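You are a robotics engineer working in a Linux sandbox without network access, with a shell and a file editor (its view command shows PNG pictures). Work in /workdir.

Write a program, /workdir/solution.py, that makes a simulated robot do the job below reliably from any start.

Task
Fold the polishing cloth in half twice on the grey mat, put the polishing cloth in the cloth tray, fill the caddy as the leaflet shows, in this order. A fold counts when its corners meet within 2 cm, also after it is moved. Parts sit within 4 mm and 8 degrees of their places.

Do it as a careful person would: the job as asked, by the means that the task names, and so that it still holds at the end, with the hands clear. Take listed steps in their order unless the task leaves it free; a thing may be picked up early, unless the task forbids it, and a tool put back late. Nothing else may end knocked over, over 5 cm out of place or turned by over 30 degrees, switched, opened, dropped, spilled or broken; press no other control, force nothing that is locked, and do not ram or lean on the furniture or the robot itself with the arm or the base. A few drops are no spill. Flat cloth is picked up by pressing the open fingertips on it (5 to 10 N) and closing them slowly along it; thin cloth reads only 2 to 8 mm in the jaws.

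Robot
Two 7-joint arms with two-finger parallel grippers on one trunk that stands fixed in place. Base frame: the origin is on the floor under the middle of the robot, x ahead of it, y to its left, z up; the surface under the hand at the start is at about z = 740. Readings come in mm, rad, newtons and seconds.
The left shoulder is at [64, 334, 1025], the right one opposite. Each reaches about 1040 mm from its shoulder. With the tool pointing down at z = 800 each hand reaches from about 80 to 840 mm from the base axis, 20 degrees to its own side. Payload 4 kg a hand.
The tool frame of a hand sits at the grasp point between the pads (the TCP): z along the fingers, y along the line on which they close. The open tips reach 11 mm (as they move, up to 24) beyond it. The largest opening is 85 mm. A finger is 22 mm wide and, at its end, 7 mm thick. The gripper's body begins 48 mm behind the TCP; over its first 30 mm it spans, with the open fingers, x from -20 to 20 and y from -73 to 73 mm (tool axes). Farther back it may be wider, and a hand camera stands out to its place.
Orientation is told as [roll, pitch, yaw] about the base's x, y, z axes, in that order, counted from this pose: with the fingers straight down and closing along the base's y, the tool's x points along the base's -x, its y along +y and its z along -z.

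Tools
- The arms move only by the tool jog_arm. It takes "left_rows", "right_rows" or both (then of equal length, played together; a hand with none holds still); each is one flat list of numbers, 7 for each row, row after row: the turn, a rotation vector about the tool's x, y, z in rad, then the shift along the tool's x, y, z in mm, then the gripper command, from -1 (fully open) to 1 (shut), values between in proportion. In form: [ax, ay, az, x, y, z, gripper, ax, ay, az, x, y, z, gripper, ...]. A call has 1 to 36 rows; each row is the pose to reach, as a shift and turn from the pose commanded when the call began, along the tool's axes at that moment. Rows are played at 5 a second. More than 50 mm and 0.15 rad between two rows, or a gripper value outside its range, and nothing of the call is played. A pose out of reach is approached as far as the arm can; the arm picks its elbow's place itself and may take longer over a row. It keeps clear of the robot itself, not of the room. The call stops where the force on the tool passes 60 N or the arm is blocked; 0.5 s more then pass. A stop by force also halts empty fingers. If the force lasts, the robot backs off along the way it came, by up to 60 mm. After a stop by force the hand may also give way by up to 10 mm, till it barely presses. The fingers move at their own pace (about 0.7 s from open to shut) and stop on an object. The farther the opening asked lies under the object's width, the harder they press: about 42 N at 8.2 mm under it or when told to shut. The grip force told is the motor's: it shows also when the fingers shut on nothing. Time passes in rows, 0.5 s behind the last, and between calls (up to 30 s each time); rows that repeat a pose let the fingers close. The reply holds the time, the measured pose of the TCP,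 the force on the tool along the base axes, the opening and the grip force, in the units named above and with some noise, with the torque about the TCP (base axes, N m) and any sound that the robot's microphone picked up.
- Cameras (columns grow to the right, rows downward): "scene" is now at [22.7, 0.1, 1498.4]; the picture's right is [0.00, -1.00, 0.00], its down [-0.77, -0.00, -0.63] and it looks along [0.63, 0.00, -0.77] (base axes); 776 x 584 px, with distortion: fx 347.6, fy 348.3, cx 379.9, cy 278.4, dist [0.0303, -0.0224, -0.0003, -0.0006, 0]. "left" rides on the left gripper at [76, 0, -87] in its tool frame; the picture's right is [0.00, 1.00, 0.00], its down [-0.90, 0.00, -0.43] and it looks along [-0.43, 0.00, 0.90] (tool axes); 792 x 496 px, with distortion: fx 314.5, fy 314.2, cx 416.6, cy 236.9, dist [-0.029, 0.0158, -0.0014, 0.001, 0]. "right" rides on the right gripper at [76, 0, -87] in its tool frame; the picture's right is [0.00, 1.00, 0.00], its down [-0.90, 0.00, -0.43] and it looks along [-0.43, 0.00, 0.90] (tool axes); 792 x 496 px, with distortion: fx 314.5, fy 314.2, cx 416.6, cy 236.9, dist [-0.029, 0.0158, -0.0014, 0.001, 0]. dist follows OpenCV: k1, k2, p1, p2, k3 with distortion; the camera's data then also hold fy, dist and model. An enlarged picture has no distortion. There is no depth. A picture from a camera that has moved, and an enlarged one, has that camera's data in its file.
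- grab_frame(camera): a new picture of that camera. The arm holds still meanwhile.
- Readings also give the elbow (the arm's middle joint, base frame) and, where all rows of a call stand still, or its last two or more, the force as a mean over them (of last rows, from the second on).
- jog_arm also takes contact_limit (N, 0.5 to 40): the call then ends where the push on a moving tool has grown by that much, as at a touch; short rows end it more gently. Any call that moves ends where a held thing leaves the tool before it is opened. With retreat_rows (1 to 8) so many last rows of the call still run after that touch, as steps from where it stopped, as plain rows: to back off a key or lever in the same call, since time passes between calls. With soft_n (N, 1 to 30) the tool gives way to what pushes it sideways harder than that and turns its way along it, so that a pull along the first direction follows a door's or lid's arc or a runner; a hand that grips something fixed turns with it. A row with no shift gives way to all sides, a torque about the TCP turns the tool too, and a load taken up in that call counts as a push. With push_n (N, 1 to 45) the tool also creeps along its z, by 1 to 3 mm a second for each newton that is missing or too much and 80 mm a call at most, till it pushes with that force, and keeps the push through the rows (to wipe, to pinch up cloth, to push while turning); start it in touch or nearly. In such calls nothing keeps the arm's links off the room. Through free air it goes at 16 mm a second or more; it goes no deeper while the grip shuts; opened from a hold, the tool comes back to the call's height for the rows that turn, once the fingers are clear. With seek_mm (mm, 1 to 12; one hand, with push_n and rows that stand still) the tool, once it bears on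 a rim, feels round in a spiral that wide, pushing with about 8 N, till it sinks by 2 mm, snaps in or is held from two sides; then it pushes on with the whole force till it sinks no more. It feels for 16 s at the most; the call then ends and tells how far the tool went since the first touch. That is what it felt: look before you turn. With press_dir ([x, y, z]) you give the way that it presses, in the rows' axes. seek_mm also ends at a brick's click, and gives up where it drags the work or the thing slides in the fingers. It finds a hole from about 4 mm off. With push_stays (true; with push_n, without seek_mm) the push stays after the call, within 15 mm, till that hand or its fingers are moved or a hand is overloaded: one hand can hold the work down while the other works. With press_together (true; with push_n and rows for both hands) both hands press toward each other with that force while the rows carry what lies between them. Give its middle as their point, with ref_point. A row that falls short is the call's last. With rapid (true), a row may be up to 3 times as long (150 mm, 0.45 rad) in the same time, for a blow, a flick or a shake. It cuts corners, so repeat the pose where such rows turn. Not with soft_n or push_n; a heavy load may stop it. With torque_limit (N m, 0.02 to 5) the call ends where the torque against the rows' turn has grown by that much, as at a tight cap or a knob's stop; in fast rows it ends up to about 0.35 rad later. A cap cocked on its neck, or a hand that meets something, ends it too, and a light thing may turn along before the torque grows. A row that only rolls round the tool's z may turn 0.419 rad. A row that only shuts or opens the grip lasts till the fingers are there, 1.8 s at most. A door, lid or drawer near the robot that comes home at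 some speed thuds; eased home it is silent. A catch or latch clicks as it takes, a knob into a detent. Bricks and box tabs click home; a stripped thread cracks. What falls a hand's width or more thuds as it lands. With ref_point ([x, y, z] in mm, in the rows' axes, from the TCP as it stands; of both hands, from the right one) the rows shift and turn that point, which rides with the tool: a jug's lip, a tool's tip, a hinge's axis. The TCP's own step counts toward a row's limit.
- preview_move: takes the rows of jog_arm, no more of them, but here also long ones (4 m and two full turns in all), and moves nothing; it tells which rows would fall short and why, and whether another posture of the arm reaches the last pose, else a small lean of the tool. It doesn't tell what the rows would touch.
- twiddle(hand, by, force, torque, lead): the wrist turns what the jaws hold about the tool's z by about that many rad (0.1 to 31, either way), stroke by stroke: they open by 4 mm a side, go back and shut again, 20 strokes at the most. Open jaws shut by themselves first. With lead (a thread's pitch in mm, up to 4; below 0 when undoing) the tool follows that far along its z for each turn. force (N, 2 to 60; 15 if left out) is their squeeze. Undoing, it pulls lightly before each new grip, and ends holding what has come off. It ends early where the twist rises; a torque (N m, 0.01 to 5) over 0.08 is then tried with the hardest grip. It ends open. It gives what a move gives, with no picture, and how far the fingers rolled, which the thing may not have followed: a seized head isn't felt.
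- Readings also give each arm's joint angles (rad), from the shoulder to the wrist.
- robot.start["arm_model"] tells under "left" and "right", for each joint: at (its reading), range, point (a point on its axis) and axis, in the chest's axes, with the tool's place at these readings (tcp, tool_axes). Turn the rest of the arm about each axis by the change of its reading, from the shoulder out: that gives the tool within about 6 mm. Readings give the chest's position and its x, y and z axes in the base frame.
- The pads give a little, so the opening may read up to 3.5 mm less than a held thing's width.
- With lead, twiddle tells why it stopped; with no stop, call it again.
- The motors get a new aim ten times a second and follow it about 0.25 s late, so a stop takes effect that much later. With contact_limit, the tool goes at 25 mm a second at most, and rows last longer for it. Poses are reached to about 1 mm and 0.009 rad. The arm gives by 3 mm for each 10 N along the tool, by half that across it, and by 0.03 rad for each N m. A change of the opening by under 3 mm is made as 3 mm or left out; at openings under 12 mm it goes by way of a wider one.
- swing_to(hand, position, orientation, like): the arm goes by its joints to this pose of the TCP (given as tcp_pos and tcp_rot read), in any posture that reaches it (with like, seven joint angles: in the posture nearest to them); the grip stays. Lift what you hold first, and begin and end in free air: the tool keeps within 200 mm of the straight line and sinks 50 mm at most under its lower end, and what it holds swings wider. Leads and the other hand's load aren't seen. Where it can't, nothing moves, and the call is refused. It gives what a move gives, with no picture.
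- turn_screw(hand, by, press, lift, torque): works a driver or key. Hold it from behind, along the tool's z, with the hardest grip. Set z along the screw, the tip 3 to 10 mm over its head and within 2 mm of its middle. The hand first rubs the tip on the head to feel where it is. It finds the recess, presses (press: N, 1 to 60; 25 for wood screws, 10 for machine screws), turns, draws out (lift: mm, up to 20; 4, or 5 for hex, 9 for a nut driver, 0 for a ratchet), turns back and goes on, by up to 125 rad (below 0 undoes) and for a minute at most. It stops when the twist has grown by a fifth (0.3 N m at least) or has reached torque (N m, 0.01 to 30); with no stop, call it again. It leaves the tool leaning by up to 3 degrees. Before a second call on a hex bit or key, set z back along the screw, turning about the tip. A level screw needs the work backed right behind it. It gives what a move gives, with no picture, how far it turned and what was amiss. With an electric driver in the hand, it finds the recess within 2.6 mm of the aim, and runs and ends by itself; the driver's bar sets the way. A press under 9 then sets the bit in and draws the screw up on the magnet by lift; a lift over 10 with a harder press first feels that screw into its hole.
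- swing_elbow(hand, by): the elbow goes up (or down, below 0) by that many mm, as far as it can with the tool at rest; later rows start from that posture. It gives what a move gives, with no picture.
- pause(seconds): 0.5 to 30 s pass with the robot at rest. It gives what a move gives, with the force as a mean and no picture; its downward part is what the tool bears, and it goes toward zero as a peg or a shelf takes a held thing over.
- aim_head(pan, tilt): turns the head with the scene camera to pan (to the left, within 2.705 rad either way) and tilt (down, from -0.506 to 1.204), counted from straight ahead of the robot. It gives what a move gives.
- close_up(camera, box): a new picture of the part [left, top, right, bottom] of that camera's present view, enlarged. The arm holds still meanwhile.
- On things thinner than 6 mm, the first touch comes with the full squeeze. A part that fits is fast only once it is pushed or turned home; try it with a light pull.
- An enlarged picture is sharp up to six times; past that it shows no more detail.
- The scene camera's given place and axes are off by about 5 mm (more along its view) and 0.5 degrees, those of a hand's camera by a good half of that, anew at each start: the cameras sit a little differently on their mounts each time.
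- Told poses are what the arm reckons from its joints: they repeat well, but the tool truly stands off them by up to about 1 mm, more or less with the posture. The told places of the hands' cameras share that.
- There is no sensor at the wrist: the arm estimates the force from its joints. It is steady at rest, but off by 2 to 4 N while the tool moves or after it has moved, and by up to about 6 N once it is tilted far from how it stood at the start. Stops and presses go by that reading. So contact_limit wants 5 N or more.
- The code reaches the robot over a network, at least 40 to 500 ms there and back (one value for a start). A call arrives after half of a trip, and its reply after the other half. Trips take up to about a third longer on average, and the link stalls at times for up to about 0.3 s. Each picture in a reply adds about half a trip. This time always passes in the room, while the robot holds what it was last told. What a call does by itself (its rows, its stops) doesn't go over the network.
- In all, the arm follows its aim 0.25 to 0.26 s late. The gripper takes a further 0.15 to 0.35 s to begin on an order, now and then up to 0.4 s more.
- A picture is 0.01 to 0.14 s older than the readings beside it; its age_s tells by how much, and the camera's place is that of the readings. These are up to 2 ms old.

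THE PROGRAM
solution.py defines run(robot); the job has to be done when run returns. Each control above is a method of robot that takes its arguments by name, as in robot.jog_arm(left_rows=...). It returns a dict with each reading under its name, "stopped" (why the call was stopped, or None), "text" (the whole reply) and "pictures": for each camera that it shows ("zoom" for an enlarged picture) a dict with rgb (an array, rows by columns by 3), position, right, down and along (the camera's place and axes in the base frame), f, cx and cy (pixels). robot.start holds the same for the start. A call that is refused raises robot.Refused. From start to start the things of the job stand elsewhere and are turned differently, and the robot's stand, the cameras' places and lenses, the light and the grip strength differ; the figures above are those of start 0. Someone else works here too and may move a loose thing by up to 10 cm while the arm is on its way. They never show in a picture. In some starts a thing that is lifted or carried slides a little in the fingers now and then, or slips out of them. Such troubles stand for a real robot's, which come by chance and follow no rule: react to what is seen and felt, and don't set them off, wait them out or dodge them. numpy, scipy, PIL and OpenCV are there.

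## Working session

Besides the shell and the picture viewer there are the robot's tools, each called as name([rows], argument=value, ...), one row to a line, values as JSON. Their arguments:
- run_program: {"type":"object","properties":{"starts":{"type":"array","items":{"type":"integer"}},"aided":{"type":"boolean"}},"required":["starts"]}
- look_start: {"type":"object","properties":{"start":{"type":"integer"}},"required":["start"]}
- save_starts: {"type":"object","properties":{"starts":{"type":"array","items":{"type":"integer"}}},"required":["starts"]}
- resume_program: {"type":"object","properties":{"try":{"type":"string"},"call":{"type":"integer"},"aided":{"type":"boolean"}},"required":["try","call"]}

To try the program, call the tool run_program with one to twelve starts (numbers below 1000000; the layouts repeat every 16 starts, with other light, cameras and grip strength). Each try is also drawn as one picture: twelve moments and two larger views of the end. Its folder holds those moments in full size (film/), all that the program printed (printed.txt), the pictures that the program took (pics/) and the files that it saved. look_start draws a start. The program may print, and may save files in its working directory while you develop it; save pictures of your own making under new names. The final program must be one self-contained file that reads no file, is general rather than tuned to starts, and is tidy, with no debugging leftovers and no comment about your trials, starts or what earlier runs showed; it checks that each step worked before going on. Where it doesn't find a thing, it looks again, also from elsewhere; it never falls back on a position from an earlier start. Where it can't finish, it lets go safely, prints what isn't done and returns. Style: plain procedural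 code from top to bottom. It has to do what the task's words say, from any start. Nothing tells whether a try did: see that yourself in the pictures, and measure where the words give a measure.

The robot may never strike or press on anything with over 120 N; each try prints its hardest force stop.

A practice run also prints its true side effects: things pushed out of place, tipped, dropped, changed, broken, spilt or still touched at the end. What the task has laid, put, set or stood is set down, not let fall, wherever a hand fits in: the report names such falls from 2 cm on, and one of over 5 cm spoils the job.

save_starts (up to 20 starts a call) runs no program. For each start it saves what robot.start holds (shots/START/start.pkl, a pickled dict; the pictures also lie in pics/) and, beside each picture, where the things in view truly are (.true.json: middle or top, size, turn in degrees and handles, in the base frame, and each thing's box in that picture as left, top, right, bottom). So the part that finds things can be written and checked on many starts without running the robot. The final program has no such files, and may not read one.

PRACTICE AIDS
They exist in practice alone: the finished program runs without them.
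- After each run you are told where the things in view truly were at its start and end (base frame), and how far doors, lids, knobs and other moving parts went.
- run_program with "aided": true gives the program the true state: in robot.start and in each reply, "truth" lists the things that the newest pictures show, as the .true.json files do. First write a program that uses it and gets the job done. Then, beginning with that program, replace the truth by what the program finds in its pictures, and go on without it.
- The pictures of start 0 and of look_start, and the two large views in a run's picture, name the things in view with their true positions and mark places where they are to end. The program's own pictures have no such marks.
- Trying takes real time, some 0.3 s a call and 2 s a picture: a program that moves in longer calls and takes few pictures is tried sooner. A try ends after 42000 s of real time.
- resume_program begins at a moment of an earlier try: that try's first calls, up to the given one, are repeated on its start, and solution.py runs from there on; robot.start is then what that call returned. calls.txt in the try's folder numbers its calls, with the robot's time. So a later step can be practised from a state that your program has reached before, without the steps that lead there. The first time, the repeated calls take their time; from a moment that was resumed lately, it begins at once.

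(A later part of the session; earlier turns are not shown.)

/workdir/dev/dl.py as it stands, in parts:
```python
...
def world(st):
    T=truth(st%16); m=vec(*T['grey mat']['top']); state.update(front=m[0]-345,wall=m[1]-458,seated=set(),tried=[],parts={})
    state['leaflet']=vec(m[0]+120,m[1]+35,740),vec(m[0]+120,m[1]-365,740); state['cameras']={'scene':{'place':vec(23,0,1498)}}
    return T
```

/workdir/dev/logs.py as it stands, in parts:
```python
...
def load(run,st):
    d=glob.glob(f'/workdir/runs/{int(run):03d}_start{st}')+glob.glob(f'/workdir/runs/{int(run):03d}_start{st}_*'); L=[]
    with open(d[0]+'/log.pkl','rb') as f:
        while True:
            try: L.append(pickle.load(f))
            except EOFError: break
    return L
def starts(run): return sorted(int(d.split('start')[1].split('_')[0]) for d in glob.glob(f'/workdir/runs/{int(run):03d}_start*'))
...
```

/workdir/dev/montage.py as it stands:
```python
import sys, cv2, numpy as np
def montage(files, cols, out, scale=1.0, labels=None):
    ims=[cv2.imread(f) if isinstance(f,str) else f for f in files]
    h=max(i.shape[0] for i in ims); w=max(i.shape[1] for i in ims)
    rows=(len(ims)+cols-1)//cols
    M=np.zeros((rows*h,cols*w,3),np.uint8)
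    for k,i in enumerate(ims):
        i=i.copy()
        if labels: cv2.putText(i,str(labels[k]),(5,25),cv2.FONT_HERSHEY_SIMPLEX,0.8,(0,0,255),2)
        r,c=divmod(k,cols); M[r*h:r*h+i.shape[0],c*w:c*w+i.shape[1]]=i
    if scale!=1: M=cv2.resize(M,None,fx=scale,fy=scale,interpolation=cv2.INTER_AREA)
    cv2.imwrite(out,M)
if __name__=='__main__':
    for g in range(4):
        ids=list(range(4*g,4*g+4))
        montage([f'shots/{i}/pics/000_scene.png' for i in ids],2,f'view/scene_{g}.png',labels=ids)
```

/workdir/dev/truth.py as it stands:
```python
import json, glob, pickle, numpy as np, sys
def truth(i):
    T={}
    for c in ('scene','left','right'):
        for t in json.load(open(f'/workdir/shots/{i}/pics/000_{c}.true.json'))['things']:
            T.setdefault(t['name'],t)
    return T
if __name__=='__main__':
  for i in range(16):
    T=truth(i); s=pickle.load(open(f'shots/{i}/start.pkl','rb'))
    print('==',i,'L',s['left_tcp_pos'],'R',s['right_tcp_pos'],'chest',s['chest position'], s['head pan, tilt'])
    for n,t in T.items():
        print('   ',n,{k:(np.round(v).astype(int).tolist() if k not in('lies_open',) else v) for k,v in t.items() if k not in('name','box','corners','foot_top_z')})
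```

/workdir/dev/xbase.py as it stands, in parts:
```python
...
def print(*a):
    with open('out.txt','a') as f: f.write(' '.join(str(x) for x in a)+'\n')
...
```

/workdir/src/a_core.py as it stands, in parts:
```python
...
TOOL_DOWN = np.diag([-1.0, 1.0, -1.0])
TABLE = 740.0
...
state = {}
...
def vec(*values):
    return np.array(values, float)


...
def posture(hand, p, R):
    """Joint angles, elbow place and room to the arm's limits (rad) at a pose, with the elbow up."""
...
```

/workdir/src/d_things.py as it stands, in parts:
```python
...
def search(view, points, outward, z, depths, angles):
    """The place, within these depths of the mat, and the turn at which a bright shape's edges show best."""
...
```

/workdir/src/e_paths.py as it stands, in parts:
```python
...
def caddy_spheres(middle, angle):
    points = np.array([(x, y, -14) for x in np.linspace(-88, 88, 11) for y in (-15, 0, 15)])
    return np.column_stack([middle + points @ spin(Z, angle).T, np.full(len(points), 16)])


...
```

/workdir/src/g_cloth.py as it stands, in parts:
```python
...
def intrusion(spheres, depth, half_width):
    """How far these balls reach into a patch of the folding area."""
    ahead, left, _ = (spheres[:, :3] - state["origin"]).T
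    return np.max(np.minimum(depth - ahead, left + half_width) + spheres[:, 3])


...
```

```bash
cd /workdir; cat src/e_paths.py src/f_parts.py
```

```text
# ---------------------------------------------------------------- keeping clear

def hand_spheres(gap):
    """The hand and wrist as balls (x, y, z, radius) in the tool's frame; the fingertips come first."""
    reach, half = tip_length(gap), gap / 2
    pairs = [(5, half + 3.5, reach - 6, 6), (-5, half + 3.5, reach - 6, 6), (0, half + 5, reach - 22, 12),
             (0, half + 14, reach - 45, 16), (0, 31 + half / 2, -62, 21), (0, 14, -68, 20), (58, 28, -168, 30)]
    single = [(0, 0, -118, 40), (0, 0, -160, 46), (0, 0, -205, 46), (0, 0, -255, 48), (80, 0, -98, 30), (55, 0, -130, 26)]
    return np.array([(x, side * y, z, r) for x, y, z, r in pairs for side in (1, -1)] + single)


def part_spheres(name, foot, axis):
    heights, radii = np.array([ring for _, profile in PARTS[name]["shape"] for ring in profile]).T
    along = np.linspace(8, heights[-1] - 6, 9)
    return np.column_stack([foot + along[:, None] * axis, np.interp(along, heights, radii) + 1])


def caddy_spheres(middle, angle):
    points = np.array([(x, y, -14) for x in np.linspace(-88, 88, 11) for y in (-15, 0, 15)])
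    return np.column_stack([middle + points @ spin(Z, angle).T, np.full(len(points), 16)])


def hole(name):
    """The middle of the floor of the part's hole."""
    middle, angle = state["caddy"]
    return middle + PARTS[name]["hole"][0] * heading(angle) - HOLE_DEPTH * Z


def obstacles(*without):
    """The leaflet, the caddy and the parts as balls."""
    left, right = state["leaflet"]
    back = np.cross(unit(left - right), Z)
    spheres = [[(*(left + (right - left) * k + (17 + 0.5 * z) * back + z * Z), 18)
                for k in np.linspace(0.035, 0.965, 14) for z in range(15, 260, 30)]]
    if "caddy" not in without:
        spheres.append(caddy_spheres(*state["caddy"]))
    spheres += [part_spheres(name, *place) for name, place in state["parts"].items() if name not in without]
    spheres += [part_spheres(name, hole(name), Z) for name in state["seated"] if name not in without]
    return np.vstack(spheres)


def distance(spheres, others):
    return float(np.min(cdist(spheres[:, :3], others[:, :3]) - spheres[:, 3:] - others[:, 3]))


def clearance(hand, p, R, gap, others, load=None, spare=0.08):
    """How far the arm and its load keep from the room; far below zero where it can't reach."""
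    _, elbow, room = posture(hand, p, R)
    if room < spare:
        return -100 + 100 * room
    own = hand_spheres(gap) if load is None else np.vstack([hand_spheres(gap), load])
    own[:, :3] = p + own[:, :3] @ R.T
    arm = np.column_stack([np.linspace(p - WRIST_TO_TCP * R[:, 2], elbow, 4), np.full(4, 58)])
    above = np.min(own[6:20, 2] - own[6:20, 3]) - TABLE
    own = np.vstack([own, arm])
    return min(distance(own, others), np.min(own[:, 1] - own[:, 3]) - state["wall"], above)


def open_air(hand, p, R, height):
    """A place for the hand, near p, that is high and well away from the wall and the leaflet."""
    wrist_side = max(WRIST_TO_TCP * R[1, 2] - 70, 0)
    spot = vec(min(p[0], state["front"] + 300), max(p[1], state["wall"] + 200 + wrist_side), height)
    shifts = sorted((vec(x, y, 0) for x in range(-400, 401, 25) for y in (0, 50, 100)), key=norm)
    return next((spot + shift for shift in shifts if posture(hand, spot + shift, R)[2] > 0.2), spot)


def go(hand, p, R, gap, others, load):
    """Go to a pose by the lowest way that is clear."""
    p0, R0 = state["aim"][hand]
    turn, spare = turn_between(R0, R), 0.08 if posture(hand, p0, R0)[2] > 0.08 else -1

    def clear(way):
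        poses = [(a + (b - a) * k, Rotation.from_rotvec(turn * (s + (t - s) * k)).as_matrix() @ R0)
                 for (a, s), (b, t) in zip([(p0, 0)] + way, way) for k in np.linspace(0, 1, 2 + int(norm(b - a) / 25))]
        return min(clearance(hand, *at, gap, others, load, spare) for at in poses)

    wanted = min(15, *(clearance(hand, *at, gap, others, load, spare) for at in ((p0, R0), (p, R)))) - 2
    ways = [[(level(p0, max(p0[2], z)), 0), (level(p, max(p[2], z)), 1)] for z in (0, max(p0[2], p[2]), 900, 940, 980)]
    for z in (900, 990):
        first, last = open_air(hand, p0, R0, max(p0[2], z)), open_air(hand, p, R, max(p[2], z))
        ways += [[(last, 1)], [(first, 0), (last, 1)], [(level(p0, first[2]), 0), (first, 0), (last, 1), (level(p, last[2]), 1)]]
    best = (-np.inf, None)
    for way in ways:
        best = max(best, (clear(way + [(p, 1)]), way), key=lambda option: option[0])
        if best[0] > wanted:
            break
    note('go', p, best[0], wanted, [w[0] for w in best[1]]) #dbg
    need(best[0] > min(wanted, 0) - 5, f"there is no clear way for the {hand} hand")
    way = [(a, Rotation.from_rotvec(turn * s).as_matrix() @ R0, gap) for a, s in best[1] if min(norm(a - p0), norm(a - p)) > 1]
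    need(move({hand: way + [(p, R, gap)]}, step=45 if load is None else 30, hold=1), f"the {hand} hand was stopped on its way")


def travel(hand, p, R, gap, carried=None):
    """Go to a pose round whatever is in the way; large turns are made high up, by the joints."""
    others, load = obstacles(carried), state["load"] if carried else None
    p0, R0 = state["aim"][hand]
    angles, elbow, _ = posture(hand, p0, R0)
    strayed = norm(state["now"][hand + "_elbow"] - elbow) > 70
    wound = abs(posture(hand, p, R)[0][6] - joints(hand)[6]) > 2.2
    if strayed or wound or norm(turn_between(R0, R)) > 0.75:
        height = 1010 if carried else 970
        if p0[2] < height - 5 or p0[1] < state["wall"] + 160:
            go(hand, open_air(hand, p0, R0, height), R0, state["gap"][hand], others, load)
        try:
            swing(hand, open_air(hand, p, R, max(height, p[2])), R)
        except state["robot"].Refused:
            swing(hand, vec(430, SIDE[hand] * 250, 1030), upright(X))
            swing(hand, open_air(hand, p, R, max(height, p[2])), R)
    go(hand, p, R, gap, others, load)


def park(hand, carried=None):
    """Take the hand to where it hides nothing of the mat from the head."""
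    p = vec(215, -320, 1000) if hand == "right" else vec(300, 420, 1000)
    if norm(state["aim"][hand][0] - p) > 10:
        travel(hand, p, upright(X), state["gap"][hand], carried)


# ---------------------------------------------------------------- the parts and the caddy

def is_seated(view, name):
    """Whether the view shows the part upright in its hole."""
    shape = [(shade, [(max(h, HOLE_DEPTH), r) for h, r in profile]) for shade, profile in PARTS[name]["shape"]]
    foot = hole(name)
    pixels = project(view, part_spheres(name, foot, Z)[:, :3])
    if pixels.min() < 0 or np.any(pixels >= view["rgb"].shape[1::-1]):
        return False
    margin = 32 * view["f"] / norm(foot - view["place"])
    score = matcher(view, PARTS[name]["colour"], [(shade, rings(profile)) for shade, profile in shape], pixels, margin)
    shift, quality = best_fit(lambda q: score(foot + level(q), np.eye(3)), (0, 0), (2, 2))
    note('seated', name, shift, quality) #dbg
    return quality > 0.5 and norm(shift) < 7


def look_down(p, radius=300):
    """A view of a place from the right hand, as nearly from above as the arm manages."""
    travel("right", vec(min(p[0], 640), max(p[1], state["wall"] + 150), 1020), upright(X), state["gap"]["right"])
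    return look("right", level(p, TABLE), radius)


def survey():
    """Find the caddy and the parts with the head, and from above where that fails or a part seems to have fallen."""
    for hand in HANDS:
        park(hand)
    missing = ["caddy", *PARTS]
    for spot in ("head", "caddy", (100, 200), (330, 200), (200, 480)):
        if spot == "head":
            view = look("scene", vec(state["front"] + 200, state["wall"] + 310, TABLE), 330)
        elif spot != "caddy" or "caddy" in state:
            view = look_down(state["caddy"][0] - 30 * X if spot == "caddy" else vec(state["front"], state["wall"]) + spot)
        if "caddy" in missing and (place := find_caddy(view)):
            state["caddy"] = place
            missing.remove("caddy")
        for name in [] if "caddy" in missing else list(missing):
            if is_seated(view, name):
                state["seated"].add(name)
                state["parts"].pop(name, None)
                missing.remove(name)
            elif (place := find_part(view, name)) and (name not in state["seated"] or norm(level(place[0] - hole(name))) > 15):
                state["seated"].discard(name)
                state["parts"][name] = place
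                missing.remove(name)
        if not missing:
            break
    note('survey', missing, *state.get('caddy', ()), sorted(n[:3] for n in state['seated']), *[x for p in state['parts'].values() for x in p]) #dbg
    need("caddy" not in missing, "the caddy is not to be seen")
    for name, (foot, axis) in list(state["parts"].items()):
        if name in missing:
            del state["parts"][name]
        elif axis[2] < 0.9 and name != "lens brush":
            state["parts"][name] = find_part(look_down(foot + 45 * axis, 110), name) or (foot, axis)


def grip_poses(name, foot, axis, lean, flip, depth=0.0):
    """Poses that hold the part with the tool leaning off its axis; the jaws close level."""
    if axis[2] > 0.9:
        sides = [heading(angle) for angle in np.arange(24) * np.pi / 12]
    else:
        sides = [unit(np.cross(axis, np.cross(axis, Z)))]
    point = foot + PARTS[name]["grip"] * axis
    for side in sides:
        z = np.sin(lean) * side - np.cos(lean) * axis
        x = flip * (np.cos(lean) * side + np.sin(lean) * axis)
        yield point - depth * z, np.column_stack([x, np.cross(z, x), z])


def best_pose(poses, gap, others, near, rise):
    """The pose with most room round it and above it, and its merit."""
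    def merit(p, R):
        room = min(clearance("right", p, R, gap, others), 18)
        if room > -20:
            room = min(room, clearance("right", p + rise * Z, R, gap, others))
        return room + 10 * min(posture("right", p, R)[2], 0.45) - 1.5 * norm(turn_between(near, R))
    return max(((merit(p, R), p, R) for p, R in poses), key=lambda option: option[0])


def plan_grip(name, goal_axis, goal_foot):
    """The best way to take the part and bring it to its goal: merit, lean, flip, depth and the pose to take it."""
    part, (foot, axis) = PARTS[name], state["parts"][name]
    others, gap = obstacles(name), part["width"] + 20
    tall = part["shape"][-1][1][-1][0] - part["grip"] > 45
    if axis[2] > 0.9:
        leans = (0.55, 0.75) if tall else (0, 0.3, 0.55, 0.75)
    else:
        leans = (0.8, 1.0, 1.2) if goal_axis[2] > 0.9 else (np.pi / 2, 1.25, 1.9)
    plans = []
    for lean, flip in [(lean, flip) for lean in leans for flip in ((1, -1) if lean else (1,))]:
        if axis[2] > 0.9:
            depths = (0, 12) if lean and foot[1] < state["wall"] + 40 else (0,)
        else:
            p, R = next(grip_poses(name, foot, axis, lean, flip))
            lowest = p[2] + tip_length(part["width"]) * R[2, 2] - 9 * abs(R[2, 0])
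            depths = (max(TABLE + 2 - lowest, 0) / -R[2, 2],)
        for depth in depths:
            taking, p, R = best_pose(grip_poses(name, foot, axis, lean, flip, depth), gap, others, upright(X), 100)
            placing = best_pose(grip_poses(name, goal_foot, goal_axis, lean, flip, depth), gap - 6, others, R, 70)[0]
            merit = min(taking, placing) + 0.2 * max(taking, placing) - 5 * lean + flip - 6 * state["tried"].count((name, lean, flip))
            plans.append((merit, lean, flip, depth, p, R))
    return max(plans, key=lambda plan: plan[0])


def holds(name):
    return width("right") > PARTS[name]["squeeze"] + 2


def take(name, goal_axis, goal_foot):
    """Pick a part up, after a close look at it. Returns the lean, flip and depth of the grip."""
    part = PARTS[name]
    gap = part["width"] + 20
    for _ in range(4):
        merit, lean, flip, depth, p, R = plan_grip(name, goal_axis, goal_foot)
        note('plan', name, merit, lean, flip, depth, p, R[:, 2], R[:, 0]) #dbg
        need(merit > -10, f"the {name} can't be reached")
        travel("right", p + 100 * Z, R, gap)
        old_foot, old_axis = state["parts"][name]
        old_point = old_foot + part["grip"] * old_axis
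        places = (find_part(look(camera, old_foot + 55 * old_axis, 95), name) for camera in ("right", "scene"))
        place = next(filter(None, places), None)
        state["tried"] += [(name, lean, flip)] * (place is None)
        need(place is not None, f"the {name} is not where it was")
        foot, axis = state["parts"][name] = place
        point = foot + part["grip"] * axis
        if norm(point - old_point) < 14 and axis @ old_axis > 0.98:
            break
    else:
        raise Failed(f"the {name} won't stay put")
    R = spin(Z, 0 if axis[2] > 0.9 else bearing(axis) - bearing(old_axis)) @ R
    p = point - depth * R[:, 2]
    state["tried"].append((name, lean, flip))
    need(move({"right": [(p + 95 * Z, R)]}, hold=1), "the hand was stopped")
    state["aim"]["right"] = pose("right")
    need(move({"right": (p,)}, hold=1, contact_limit=9), f"the hand met something on its way to the {name}")
    move({"right": (None, None, part["squeeze"])}, hold=5)
    note('took', name, foot, axis, width('right'), state['now']['right_finger_force']) #dbg
    need(holds(name), f"the jaws missed the {name}")
    state["tried"].pop()
    p, R = pose("right")
    state["held"] = name, R.T @ (foot - p) + Y * (R[:, 1] @ (p - point)), unit(R.T @ axis * vec(1, 0, 1))
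    state["load"] = part_spheres(*state["held"])
    del state["parts"][name]
    need(move({"right": (p + 22 * Z,)}, step=15), f"the {name} slipped")
    return lean, flip, depth


def check_grip(views):
    """See whether the held part has slid in the jaws."""
    name, foot, axis = state["held"]
    p, R = pose("right")
    grip, across = PARTS[name]["grip"], np.cross(Y, axis)
    scores = []
    for view in views:
        pixels = project(view, part_spheres(name, p + R @ foot, R @ axis)[:, :3])
        pixels = np.clip(pixels, 0, np.array(view["rgb"].shape[1::-1]) - 1)
        area = 0.4 * PARTS[name]["width"] * grip * (view["f"] / norm(p - view["place"])) ** 2
        scores.append(part_matcher(view, name, pixels, 0.9 * view["f"] / norm(p - view["place"]), floor=area))

    def shifted(q):
        turned = spin(Y, q[2]) @ axis
        return foot + grip * (axis - turned) + q[0] * across + q[1] * axis, turned

    def likely(q):
        new_foot, new_axis = shifted(q)
        return sum(score(p + R @ new_foot, R @ new_axis) for score in scores) - 0.02 * np.sum(np.log1p((q / vec(2, 4, 0.05)) ** 2))

    q, quality = max((best_fit(likely, np.zeros(3), size * vec(1, 1, 0.02)) for size in (4, -8)), key=lambda fit: fit[1])
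    note('grip', name, q[:2], np.degrees(q[2]), quality, likely(np.zeros(3))) #dbg
    if quality > max(likely(np.zeros(3)) + 0.28, 0.5):
        state["held"] = name, *shifted(q)
        state["load"] = part_spheres(*state["held"])


def holding_pose(R, goal_foot):
    """The pose near R that has the held part upright with its foot at the goal."""
    _, foot, axis = state["held"]
    tipped = np.cross(R @ axis, Z)
    R = spin(tipped, np.arcsin(norm(tipped))) @ R
    return goal_foot - R @ foot, R


def let_go():
    """Open the jaws and draw the hand up."""
    name, state["held"] = state["held"][0], None
    move({"right": (None, None, min(width("right") + 15, OPEN))}, hold=3)
    p, R = state["aim"]["right"]
    rise = next(z for z in (100, 85, 70, 55, 0) if z == 0 or posture("right", p + z * Z, R)[2] > 0.05)
    need(move({"right": (p + rise * Z,)}, step=20, hold=1), f"the hand was stopped as it left the {name}")


def bring_over_hole(name, grip):
    """Carry the held part over its hole, and make sure that the caddy is still there. Returns the tool's rotation."""
    def unmoved(place):
        return norm(place[0] - state["caddy"][0]) + 80 * abs(wrap(place[1] - state["caddy"][1])) < 4

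    sure = False
    for _ in range(4):
        poses = grip_poses(name, hole(name), Z, *grip)
        R = best_pose(poses, PARTS[name]["width"] + 14, obstacles(), state["aim"]["right"][1], 70)[2]
        travel("right", *holding_pose(R, hole(name) + (HOLE_DEPTH + 20) * Z), state["gap"]["right"], name)
        views = [look(camera, hole(name) + 50 * Z, reach) for camera, reach in (("scene", 170), ("right", 110))]
        check_grip(views)
        fits = (fit_caddy(view, *state["caddy"]) for view in views)
        if sure or any(quality > 0.22 and unmoved(place) for place, quality in fits):
            return R
        park("right", name)
        place = find_caddy(look("scene", state["caddy"][0], 260))
        need(place is not None, "the caddy is not to be seen")
        sure, state["caddy"] = unmoved(place), place
    raise Failed("the caddy won't stay put")


def insert(name, grip):
    """Feel for the hole with light touches, the likeliest places first, and push the held part home."""
    home, R = holding_pose(bring_over_hole(name, grip), hole(name))
    steps = np.arange(-8, 8.1, 0.2)
    spots = grid(steps, steps, 0).reshape(-1, 3)
    odds = (4 + np.sum(spots ** 2, axis=1) / 2.5 + (spots @ R[:, 1]) ** 2 / 2) ** -2.0
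    rim = home[2] + HOLE_DEPTH
    hover = rim + 8
    for _ in range(45):
        spot = spots[odds.argmax()]
        need(move({"right": (level(home + spot, hover), R)}, step=6, hold=1) and holds(name), f"the {name} slipped")
        state["aim"]["right"] = pose("right")
        move({"right": [(level(home + spot, hover), R), (home + spot - 7 * Z,)]}, step=2, contact_limit=6)
        p = pose("right")[0]
        note('down', name, spot, p - home, width('right')) #dbg
        if home[2] + 3 < p[2] < rim - 5:
            move({"right": (None,)}, hold=5, push_n=14, press_dir=[float(v) for v in -R[2]])
        if pose("right")[0][2] < rim - 14:
            let_go()
            state["seated"].add(name)
            return
        hover = max(p[2], rim - 2) + 4
        for tried, share in ((level(p - home), 0.9), (spot, 0.3)):
            odds *= 1 - share * np.exp(-(np.linalg.norm(spots - tried, axis=1) / 1.1) ** 4)
    raise Failed(f"the {name} won't go into its hole")


def free_spots(name, allowed):
    """Places on the mat where the part could be set down with room round it, the nearest first."""
    others = obstacles(name)
    here = state["parts"][name][0] if name in state["parts"] else pose("right")[0]
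    spots = grid(state["front"] + np.arange(45, 460, 20), state["wall"] + np.arange(55, 640, 20), TABLE).reshape(-1, 3)
    spots = [p for p in spots if on_mat(p, 40) and allowed(p)]
    room = [distance(np.array([[*p + z * Z, PARTS[name]["width"] / 2] for z in (14, 60)]), others) for p in spots]
    costs = [norm(level(p - here)) + 6 * max(60 - r, 0) + max(norm(level(p - SHOULDER["right"])) - 620, 0) * 3
             + 3 * max(state["wall"] + 110 - p[1], 0) for p, r in zip(spots, room)]
    return [spots[k] for k in np.argsort(costs) if room[k] > 15]


def set_down(name, p, R):
    """Lower the held thing onto the mat at this pose and leave it."""
    travel("right", p + 22 * Z, R, state["gap"]["right"], name)
    move({"right": (p - 12 * Z,)}, step=5, contact_limit=5)
    need(pose("right")[0][2] < p[2] + 17, f"the {name} met something as it was lowered")
    move({"right": (pose("right")[0],)})
    let_go()


def best_goal(name, goals):
    """The merit of moving the part to the first of these places (foot, axis) that the hand can manage well, and that place."""
    return max(((min(plan_grip(name, axis, foot)[0], 8), (foot, axis)) for foot, axis in goals), key=lambda option: option[0], default=(-99, None))


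def shift_part(name, foot, axis):
    """Move a part to another place on the mat."""
    lean, flip, depth = take(name, axis, foot)
    poses = grip_poses(name, foot, axis, lean, flip, depth)
    set_down(name, *best_pose(poses, PARTS[name]["width"] + 14, obstacles(), state["aim"]["right"][1], 70)[1:])
    state["parts"][name] = foot, axis


def fill_hole(name):
    """Put a part into its hole. One that lies badly for that is first turned in the open."""
    survey()
    if name in state["seated"]:
        return
    need(name in state["parts"], f"the {name} is not to be seen")
    merit = plan_grip(name, Z, hole(name))[0]
    if state["parts"][name][1][2] < 0.9 and merit < 8:
        others = obstacles(name)
        spots = free_spots(name, lambda p: p[1] > state["wall"] + 300 and p[0] > state["front"] + 110 and p[1] < state["tray"][1] - 230)
        goals = [lying(name, *p[:2], np.pi * 0.85) for p in spots]
        better, goal = best_goal(name, [goal for goal in goals if distance(part_spheres(name, *goal), others) > 60][:4])
        if better > merit:
            shift_part(name, *goal)
    insert(name, take(name, Z, hole(name)))


def shift_caddy(shifts):
    """Carry the empty caddy by the first of these shifts whose way is clear. Returns whether there was one."""
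    (middle, angle), others = state["caddy"], obstacles("caddy")
    for shift in shifts:
        way = np.vstack([caddy_spheres(middle + k * shift, angle) for k in (0.5, 1)])
        if distance(way, others) > 4 and way[:, 1].min() > state["wall"] + 25:
            break
    else:
        return False
    poses = [tips_at(middle + along * heading(angle) - 20 * Z, pointed(upright(end * heading(angle)), heading(angle), lean), CADDY[1])[:2]
             for along in (-10, 15, -35) for end in (1, -1) for lean in (0, 0.3, -0.3)]
    p, R = max(poses, key=lambda at: sum(best_pose([(at[0] + way, at[1])], OPEN, others, upright(X), 100)[0] for way in (0, shift)))
    travel("right", p + 110 * Z, R, OPEN)
    place = find_caddy(look("right", middle, 130))
    if place is None or norm(place[0] - middle) > 4:
        return True
    need(move({"right": (p,)}, hold=1, contact_limit=9), "the hand met something on its way to the caddy")
    move({"right": (None, None, CADDY[1] - 8)}, hold=5)
    need(width("right") > CADDY[1] - 5, "the jaws missed the caddy")
    carried = move({"right": [(p + 4 * Z,), (p + shift + 4 * Z,), (p + shift,)]}, step=8, hold=1, contact_limit=15)
    move({"right": (level(pose("right")[0], p[2]),)}, step=4)
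    shift = level(pose("right")[0] - p)
    state["caddy"], state["caddy shift"] = (middle + shift, place[1]), state["caddy shift"] + shift
    move({"right": (None, None, OPEN)}, hold=3)
    need(move({"right": (pose("right")[0] + 90 * Z,)}, step=20) and carried, "the caddy met something on its way")
    return True
```

View /workdir/view/a.png

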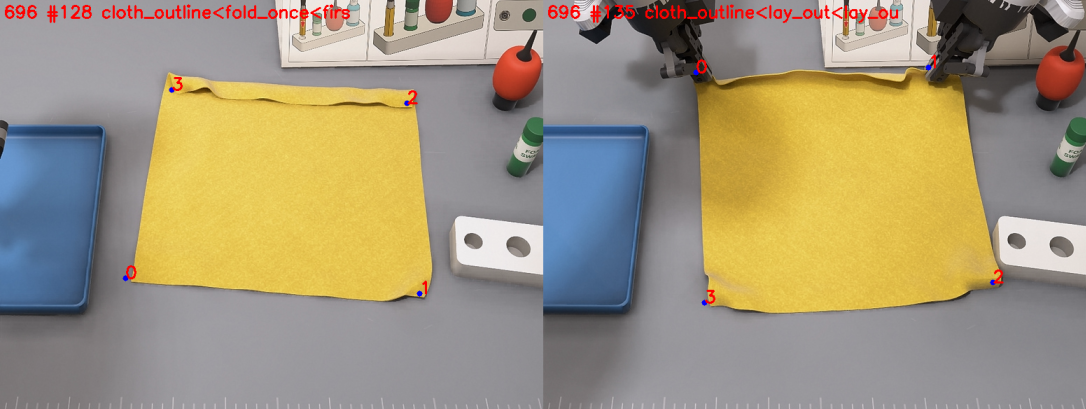

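```bash
cd /workdir; grep -E '^(plan|go|survey|calib|REFUSED|FAILED)' runs/018_start834/out.txt | sed -n '1,200p' | grep -A8 -m1 'plan dust blower.*' | cut -c1-260 | head -5; grep -n -B3 -A3 '^#100 ' runs/018_start834/out.txt | cut -c1-330; grep -E '^(calib|survey)' runs/018_start834/out.txt | cut -c1-200 | sed -n '1p;5,9p'; grep -E -B6 -A2 'REFUSED' runs/018_start834/out.txt | cut -c1-250 | head -24
python3 - <<'E'
exec(open('/workdir/dev/dl.py').read())
for e in load(18,834):
    if e['n'] in (99,100,101,102): print(e['n'], np.round(e['r']['right_joint angles'],2), e['r']['right_elbow'], e['kw'].get('like'), e['r']['text'][:0])
E
```

```text
plan dust blower 10.85 0.75 1 0 [491,-414,799] [-0,-0.68,-0.73] [-0,-0.73,0.68]
go [491,-414,899] 37.24 13 [array([ 490.6, -290.7,  969.8]), array([ 491.09851723, -413.63558936,  899.        ])]
go [493,-290,1010] 37.49 13 [array([ 492.6, -415.7,  821.7]), array([ 492.6       , -290.17039475, 1010.        ])]
go [634,-356,848] 11.00 9.00 [array([ 775.9, -290.1, 1009.6]), array([ 633.95098261, -356.21141284, 1009.6       ])]
FAILED fill_hole dust blower the right hand was stopped on its way
221-#98 [230 937] jog_a go<travel<bring_over_hole |r [493.3,-289.9,1010.1] F[-1,-2,0] w43.7 e[256,-226,1382] j0.51 
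222-#99 [240 962] swing swing<travel<bring_over_hole<insert |r [775.9,-290.1,1009.6] F[-1,0,0] w43.7 e[291,-344,1376] j1.08 
223-go [634,-356,848] 11.00 9.00 [array([ 775.9, -290.1, 1009.6]), array([ 633.95098261, -356.21141284, 1009.6       ])]
224:#100 [242 971] jog_a go<travel<bring_over_hole |r [657.0,-345.3,1010.0] F[-1,0,0] w43.7 e[196,-393,1418] j0.69 
225-#101 [243 975] swing go<travel<bring_over_hole |r [657.1,-345.0,1009.9] F[-1,0,0] w43.7 e[197,-393,1418] j0.69 right hand out of reach,approached as far as the arm can: row 1
226-#102 [245 979] jog_a go<travel<bring_over_hole |r [632.5,-354.3,966.2] F[-1,-1,0] w43.7 e[201,-435,1407] j0.56 the right upper arm leant on something,up to 29 N stops so far: 1 stopped in row 3 (right hand): the arm was blocked (upper arm on something outside); the commanded pose is now the measured one
227-FAILED fill_hole dust blower the right hand was stopped on its way
survey [] [641,-367,768] 0.92 [] [488,-278,740] [0,0,1] [507,-411,740] [0,0,1] [584,-102,740] [0,0,1] [435,-151,748] [0.01,-1,0]
survey [] [623,-370,768] 0.92 [] [491,-414,740] [0,0,1] [421,-155,748] [0.01,-1,0] [510,-297,740] [0,0,1] [346,-295,740] [0,0,1]
survey [] [623,-370,768] 0.92 [] [492,-414,740] [0,0,1] [510,-297,740] [0,0,1] [346,-294,740] [0,0,1] [463,-235,748] [-1,-0.01,0]
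survey [] [623,-370,768] 0.92 [] [491,-413,740] [0,0,1] [510,-297,740] [0,0,1] [346,-294,740] [0,0,1] [463,-235,748] [-1,-0.01,0]
survey [] [623,-370,768] 0.91 ['cle'] [491,-414,740] [0,0,1] [346,-294,740] [0,0,1] [463,-235,748] [-1,-0.01,0]
survey [] [623,-370,768] 0.92 ['cle'] [346,-294,740] [0,0,1] [463,-235,748] [-1,-0.01,0] [563,-234,740] [0,0,1]
#153 [379 1380] swing put_back<succeeds<free_hands |r [645.6,-330.8,1082.4] F[13,38,34] w43.7 e[133,-449,1422] j0.51 right hand out of reach,approached as far as the arm can: row 1 the right upper arm leant on something,up to 290 N hardest press of b
#154 [380 1386] jog_a put_back<succeeds<free_hands |r [630.3,-366.6,1096.2] F[12,22,4] w43.7 e[112,-436,1429] j0.45 the right upper arm leant on something,up to 220 N hardest press of base,trunk or arm so far: 249 N stops so far: 5 stopped in row 1 (
go [600,-240,1010] 58.23 13 [array([ 630.3, -366.6, 1096.2]), array([ 600.00939865, -240.17039475, 1010.        ])]
#155 [383 1395] swing go<travel<set_down |r [622.5,-399.8,1086.3] F[-2,-1,-1] w43.7 e[109,-410,1435] j0.42 right hand out of reach,approached as far as the arm can: row 1 the right upper arm leant on something,up to 111 N hardest press of base,trunk 
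#156 [385 1400] jog_a go<travel<set_down |r [611.4,-336.4,1041.9] F[-2,-2,-1] w43.2 e[148,-394,1431] j0.29 hardest press of base,trunk or arm so far: 249 N stops so far: 5
#157 [386 1404] jog_a go<travel<set_down |r [600.1,-272.8,998.4] F[-2,-2,-1] w43.2 e[210,-379,1415] j0.22 hardest press of base,trunk or arm so far: 249 N stops so far: 5
REFUSED swing_to swing<travel<set_down<put_back it found no way there; nothing moved
REFUSED swing_to swing<travel<set_down<put_back it found no way there; nothing moved
FAILED put_back it found no way there; nothing moved
#158 [392 1424] jog_a free_hands<succeeds<attempt |r [599.3,-287.6,883.0] F[-2,-1,-1] w43.2 e[350,-407,1319] j0.12 hardest press of base,trunk or arm so far: 249 N stops so far: 5
99 [-0.04  0.58 -0.01  1.45 -0.48  0.43  0.66] [291.0, -344.0, 1376.2] [-0.024979066214262567, 0.5787109190248093, -0.0, 1.4569474623632745, -0.4906178436011977, 0.42159509468123096, 0.6660453128797416] 
100 [-0.4   0.37 -0.29  1.84 -0.63  0.31  0.96] [195.9, -392.9, 1417.9] None 
101 [-0.39  0.37 -0.29  1.84 -0.62  0.31  0.96] [197.0, -393.1, 1417.9] None 
102 [-0.61  0.44 -0.52  1.97 -0.76  0.14  1.18] [201.1, -434.9, 1407.1] None 
```

```bash
cd /workdir; python3 - <<'E'
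exec(open('/workdir/dev/dl.py').read())
for e in load(18,834):
    if 147<=e['n']<=156 and 'right_elbow' in e['r']: print(e['n'], e['name'], e['who'][:30], np.round(e['r']['right_joint angles'],2), e['r']['right_elbow'], e['r']['right_tcp_pos'], np.round(e['r']['right_tcp_rot'],2), e['r']['stopped'])
# all swing_elbow calls, and min j6 / elbow deviation, over recent runs
for run in (15,16,17,18):
  for st in starts(run):
    L=load(run,st); prev=None; wall=truth(st%16)['grey mat']['top'][1]-458
    dev=[]
    for e in L:
        r=e['r']
        if 'right_elbow' not in r: continue
        R=Rotation.from_euler('xyz',r['right_tcp_rot']).as_matrix()@TOOL_DOWN; a,el,room=posture('right',vec(*r['right_tcp_pos']),R)
        if e['name']=='swing_elbow': print(run,st,e['n'],'SE',e['who'][:34],np.round(prev['right_elbow']),'->',np.round(r['right_elbow']),'wall',wall,'j6',round(r['right_joint angles'][5],2),'up',np.round(el))
        if e['n']>6: dev.append((round(r['right_elbow'][1]-wall),e['n'],round(r['right_joint angles'][5],2),e['who'][:22],round(el[1]-wall)))
        prev=r
    m=min(dev)
    if m[0]<100: print(run,st,'closest',m)
E
```

```text
147 jog_arm take<fill_hole<succeeds [ 0.69  0.76  0.13  1.92  1.18  0.7  -2.41] [287.2, -149.2, 1329.0] [565.0, -234.8, 823.5] [0.   0.75 2.36] None
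148 jog_arm go<travel<bring_over_hole [ 0.62  0.41  0.03  1.74  0.88  1.03 -1.87] [200.0, -236.0, 1410.0] [564.4, -234.8, 1010.9] [0.   0.75 2.36] None
149 swing_to swing<travel<bring_over_hole<i [-0.04  0.58 -0.01  1.46 -0.49  0.42  0.68] [290.1, -345.1, 1377.1] [775.2, -290.4, 1009.2] [ 0.    0.75 -2.88] None
150 jog_arm go<travel<bring_over_hole [-0.43  0.37 -0.32  1.85 -0.65  0.3   0.99] [195.1, -397.0, 1418.0] [656.0, -345.0, 1009.6] [-0.    0.76 -2.88] None
151 swing_elbow go<travel<bring_over_hole [-0.42  0.37 -0.32  1.84 -0.65  0.3   0.99] [196.0, -397.0, 1417.1] [656.7, -344.9, 1009.6] [-0.    0.76 -2.88] None
152 jog_arm go<travel<bring_over_hole [-0.65  0.42 -0.65  1.96 -0.78  0.13  1.25] [190.0, -437.0, 1411.2] [641.7, -309.4, 1000.2] [ 0.04  0.82 -2.76] stopped in row 3 (right hand): the arm was blocked (upper arm on something outside); the commanded pose is now the measured one
153 swing_elbow put_back<succeeds<free_hands [-0.96  0.35 -1.02  2.02 -0.68 -0.1   1.36] [132.9, -449.1, 1422.1] [645.6, -330.8, 1082.4] [ 0.54  0.9  -2.35] stopped (right hand): the arm was blocked (upper arm on something outside); the commanded pose is now the measured one
154 jog_arm put_back<succeeds<free_hands [-1.04  0.3  -1.07  2.08 -0.61 -0.19  1.33] [112.1, -435.9, 1429.0] [630.3, -366.6, 1096.2] [ 0.7   0.88 -2.28] stopped in row 1 (right hand): the arm was blocked (upper arm on something outside); the commanded pose is now the measured one
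155 swing_elbow go<travel<set_down [-0.94  0.24 -0.87  2.11 -0.3  -0.2   0.97] [109.0, -409.9, 1435.1] [622.5, -399.8, 1086.3] [ 0.71  0.87 -2.34] None
156 jog_arm go<travel<set_down [-0.56  0.27 -0.69  2.24 -0.54 -0.44  1.07] [148.0, -394.0, 1431.0] [611.4, -336.4, 1041.9] [ 0.71  0.87 -2.34] None
15 5 141 SE go<travel<park [  22. -356. 1443.] -> [  24. -355. 1443.] wall -493.0 j6 1.08 up [  22. -337. 1444.]
15 5 142 SE go<travel<park [  24. -355. 1443.] -> [  24. -355. 1443.] wall -493.0 j6 1.08 up [  22. -337. 1444.]
15 5 143 SE go<travel<park [  24. -355. 1443.] -> [  24. -355. 1443.] wall -493.0 j6 1.08 up [  22. -337. 1444.]
15 80 365 SE go<travel<park [ -16. -370. 1437.] -> [ -16. -370. 1437.] wall -493.0 j6 1.14 up [ -20. -352. 1438.]
15 80 366 SE go<travel<park [ -16. -370. 1437.] -> [ -16. -370. 1437.] wall -493.0 j6 1.14 up [ -20. -352. 1438.]
15 113 154 SE carry<carry_abreast<hang_taut [  49. -351. 1445.] -> [  50. -350. 1445.] wall -493.0 j6 1.15 up [  47. -335. 1446.]
15 113 242 SE take<fill_hole<attempt [ 290. -391. 1372.] -> [ 290. -391. 1372.] wall -493.0 j6 0.63 up [ 293. -379. 1373.]
15 113 closest (92, 252, 0.55, 'take<fill_hole<attempt', 110)
15 137 95 SE carry<fold_once<whole_cloth [ 286. -355. 1379.] -> [ 280. -322. 1384.] wall -493.0 j6 0.39 up [ 275. -294. 1385.]
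15 137 97 SE free_hands<attempt<experiment [ 334. -436. 1326.] -> [ 334. -436. 1326.] wall -493.0 j6 -0.03 up [ 305. -289. 1365.]
15 137 100 SE free_hands<attempt<experiment [ 334. -438. 1326.] -> [ 311. -343. 1363.] wall -493.0 j6 0.46 up [ 299. -285. 1368.]
15 137 124 SE go<travel<park [ -19. -363. 1437.] -> [ -17. -363. 1437.] wall -493.0 j6 1.09 up [ -20. -343. 1438.]
15 137 126 SE go<travel<park [ -47. -372. 1430.] -> [ -45. -372. 1430.] wall -493.0 j6 1.15 up [ -50. -345. 1431.]
15 137 127 SE go<travel<park [ -45. -372. 1430.] -> [ -45. -372. 1430.] wall -493.0 j6 1.15 up [ -50. -345. 1431.]
15 137 128 SE go<travel<park [ -45. -372. 1430.] -> [ -45. -372. 1430.] wall -493.0 j6 1.15 up [ -50. -345. 1431.]
15 137 129 SE go<travel<park [ -45. -372. 1430.] -> [ -45. -372. 1430.] wall -493.0 j6 1.15 up [ -50. -345. 1431.]
15 137 130 SE go<travel<park [ -45. -372. 1430.] -> [ -45. -372. 1430.] wall -493.0 j6 1.15 up [ -50. -345. 1431.]
15 137 131 SE go<travel<park [ -45. -372. 1430.] -> [ -45. -372. 1430.] wall -493.0 j6 1.15 up [ -50. -345. 1431.]
15 137 closest (55, 98, -0.01, 'go<travel<park', 207)
15 146 101 SE carry<carry_abreast<hang_taut [  46. -349. 1445.] -> [  45. -349. 1445.] wall -493.0 j6 1.21 up [  44. -334. 1446.]
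15 146 144 SE carry<carry_abreast<hang_taut [  41. -353. 1445.] -> [  41. -353. 1445.] wall -493.0 j6 1.21 up [  39. -334. 1445.]
15 146 193 SE go<travel<bring_over_hole [ 261. -376. 1392.] -> [ 261. -376. 1391.] wall -493.0 j6 0.31 up [ 264. -351. 1393.]
15 167 82 SE carry<carry_abreast<hang_taut [  43. -354. 1445.] -> [  43. -354. 1445.] wall -493.0 j6 1.2 up [  41. -334. 1446.]
16 353 closest (99, 102, 1.16, 'carry<carry_abreast<ha', 156)
17 679 115 SE carry<fold_again<second [ 313. -387. 1357.] -> [ 296. -312. 1373.] wall -493.0 j6 0.59 up [ 292. -289. 1374.]
17 679 closest (99, 116, 0.53, 'carry<fold_again<secon', 156)
17 779 91 SE carry<fold_again<second [ 262. -431. 1380.] -> [ 239. -328. 1405.] wall -543.0 j6 0.42 up [ 237. -306. 1406.]
17 779 93 SE carry<fold_again<second [ 328. -432. 1333.] -> [ 328. -431. 1333.] wall -543.0 j6 0.6 up [ 338. -390. 1336.]
17 779 96 SE fold_again<second<succeeds [ 344. -459. 1308.] -> [ 343. -458. 1308.] wall -543.0 j6 0.66 up [ 356. -420. 1311.]
17 779 98 SE fold_again<second<succeeds [ 341. -458. 1311.] -> [ 341. -458. 1311.] wall -543.0 j6 0.66 up [ 354. -419. 1314.]
17 779 100 SE fold_again<second<succeeds [ 307. -466. 1337.] -> [ 308. -466. 1336.] wall -543.0 j6 0.72 up [ 320. -442. 1338.]
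17 779 closest (77, 99, 0.71, 'fold_again<second<succ', 101)
17 798 144 SE carry<fold_again<second [ 288. -437. 1362.] -> [ 274. -345. 1387.] wall -543.0 j6 0.37 up [ 270. -311. 1389.]
17 806 122 SE carry<fold_again<second [ 272. -376. 1386.] -> [ 251. -325. 1400.] wall -493.0 j6 0.39 up [ 236. -278. 1404.]
17 806 124 SE carry<fold_again<second [ 311. -424. 1349.] -> [ 304. -367. 1365.] wall -493.0 j6 0.41 up [ 300. -312. 1371.]
17 806 127 SE fold_again<second<succeeds [ 337. -429. 1326.] -> [ 339. -390. 1334.] wall -493.0 j6 0.53 up [ 343. -350. 1337.]
17 806 130 SE fold_again<second<succeeds [ 335. -395. 1337.] -> [ 335. -395. 1337.] wall -493.0 j6 0.56 up [ 339. -360. 1339.]
17 806 closest (64, 125, 0.41, 'carry<fold_again<secon', 143)
18 833 closest (89, 114, 0.54, 'take<fill_hole<succeed', 108)
18 834 101 SE go<travel<bring_over_hole [ 196. -393. 1418.] -> [ 197. -393. 1418.] wall -493.0 j6 0.31 up [ 202. -356. 1421.]
18 834 103 SE put_back<succeeds<free_hands [ 201. -435. 1407.] -> [ 204. -409. 1412.] wall -493.0 j6 0.21 up [ 213. -365. 1416.]
18 834 126 SE go<travel<bring_over_hole [ 196. -389. 1419.] -> [ 197. -389. 1418.] wall -493.0 j6 0.32 up [ 202. -355. 1421.]
18 834 128 SE put_back<succeeds<free_hands [ 207. -427. 1407.] -> [ 209. -399. 1412.] wall -493.0 j6 0.18 up [ 215. -358. 1415.]
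18 834 151 SE go<travel<bring_over_hole [ 195. -397. 1418.] -> [ 196. -397. 1417.] wall -493.0 j6 0.3 up [ 202. -357. 1421.]
18 834 153 SE put_back<succeeds<free_hands [ 190. -437. 1411.] -> [ 133. -449. 1422.] wall -493.0 j6 -0.1 up [ 138. -340. 1439.]
18 834 155 SE go<travel<set_down [ 112. -436. 1429.] -> [ 109. -410. 1435.] wall -493.0 j6 -0.2 up [ 118. -343. 1442.]
18 834 159 SE free_hands<succeeds<attempt [ 350. -407. 1319.] -> [ 335. -336. 1343.] wall -493.0 j6 -1.09 up [ 323. -277. 1349.]
18 834 closest (44, 153, -0.1, 'put_back<succeeds<free', 153)
18 835 96 SE take<fill_hole<succeeds [ 300. -391. 1365.] -> [ 300. -390. 1365.] wall -493.0 j6 0.49 up [ 304. -368. 1366.]
18 835 98 SE take<fill_hole<succeeds [ 324. -406. 1344.] -> [ 324. -406. 1344.] wall -493.0 j6 0.41 up [ 329. -371. 1346.]
18 835 100 SE take<fill_hole<succeeds [ 324. -406. 1344.] -> [ 324. -406. 1344.] wall -493.0 j6 0.41 up [ 329. -371. 1346.]
18 835 102 SE take<fill_hole<succeeds [ 324. -406. 1344.] -> [ 324. -406. 1344.] wall -493.0 j6 0.41 up [ 329. -371. 1346.]
18 835 closest (87, 97, 0.41, 'take<fill_hole<succeed', 121)
18 838 closest (90, 121, 0.6, 'take<fill_hole<succeed', 100)
```

```bash
cd /workdir
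python3 - <<'E'
exec(open('/workdir/dev/dl.py').read())
for st in range(16):
    T=world(st); t=[v for k,v in T.items() if 'cloth tray' in k][0]; c=[v for k,v in T.items() if 'caddy' in k][0]
    if st==0: print(T.keys(), c, t)
    tp=vec(*(t.get('top') or t.get('middle') or t.get('centre'))); edge=tp[1]-115
    state["origin"] = vec(np.clip(395, state["front"] + 55, state["front"] + 120), min(edge - 200, state["wall"] + 530), TABLE)
    m=vec(*(c.get('top') or c.get('middle') or c.get('centre'))); m[2]=768; a=np.radians(c.get('turn',c.get('turn_deg',0)))
    S=[caddy_spheres(m,a+k) for k in (0,np.pi/2)]
    print(st,state['origin'][:2],'caddy rel',(m-state['origin'])[:2].round(),'turn',round(np.degrees(a)),c.get('size'),'wall',state['wall']-state['origin'][1],[[round(intrusion(s,d,w)) for d,w in ((150,160),(175,190),(330,190))] for s in S])
E
```

```text
Traceback (most recent call last):
  File "<stdin>", line 3, in <module>
IndexError: list index out of range
```

```bash
cd /workdir; python3 - <<'E'
exec(open('/workdir/dev/dl.py').read())
T=truth(0); print(T.keys())
for run in (17,18):
  for st in starts(run):
    L=open(f'runs/0{run}_start{st}/out.txt').read().split('\n')
    import re
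    s=[l for l in L if l.startswith('survey')][0]; o=[l for l in L if l.startswith('origin')]
    if not o and st%16 in [x%16 for x in starts(17)]: continue
    m=re.search(r'\] \[(\d+),(-?\d+),768\] (-?[\d.]+)',s); mid=vec(float(m[1]),float(m[2]),768); a=float(m[3])
    world(st); E=state['wall']+678
    state["origin"] = vec(np.clip(395, state["front"] + 55, state["front"] + 120), min(E - 200, state["wall"] + 530), TABLE)
    print(st%16,state['origin'][:2],'caddy rel',(mid-state['origin'])[:2].round(),'turn',round(np.degrees(a)),[round(intrusion(caddy_spheres(mid,a),d,w)) for d,w in ((150,160),(175,190),(330,190))])
E
```

```text
dict_keys(['polishing cloth', 'grey mat', 'tray', 'four-hole caddy', 'cleaner bottle', 'dust blower', 'swab tube', 'lens brush'])
5 [458. -15.] caddy rel [ 232. -221.] turn -42 [3, 33, 55]
4 [ 508. -115.] caddy rel [ 118. -341.] turn 91 [-77, -47, -47]
7 [395. -15.] caddy rel [ 186. -223.] turn -99 [-11, 14, 72]
8 [373. -65.] caddy rel [  35. -207.] turn -99 [58, 88, 88]
12 [458. -15.] caddy rel [ 250. -182.] turn -144 [-33, -5, 62]
13 [ 408. -115.] caddy rel [ 223. -318.] turn 12 [-116, -86, -79]
15 [408. -15.] caddy rel [ 195. -306.] turn 1 [-114, -84, -83]
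9 [395. -15.] caddy rel [ 120. -273.] turn 109 [-9, 21, 21]
11 [458. -65.] caddy rel [ 219. -303.] turn 172 [-101, -71, -71]
14 [408. -65.] caddy rel [ 266. -281.] turn -158 [-94, -68, -28]
6 [395. -15.] caddy rel [ 155. -295.] turn -8 [-92, -62, -62]
0 [458. -15.] caddy rel [ 165. -205.] turn -123 [-5, 24, 83]
1 [395. -15.] caddy rel [ 176. -204.] turn -67 [38, 63, 89]
2 [395. -15.] caddy rel [ 246. -352.] turn 53 [-111, -86, -67]
3 [458. -15.] caddy rel [ 235. -277.] turn -2 [-83, -53, -53]
10 [408. -15.] caddy rel [ 222. -306.] turn -10 [-99, -69, -69]
```

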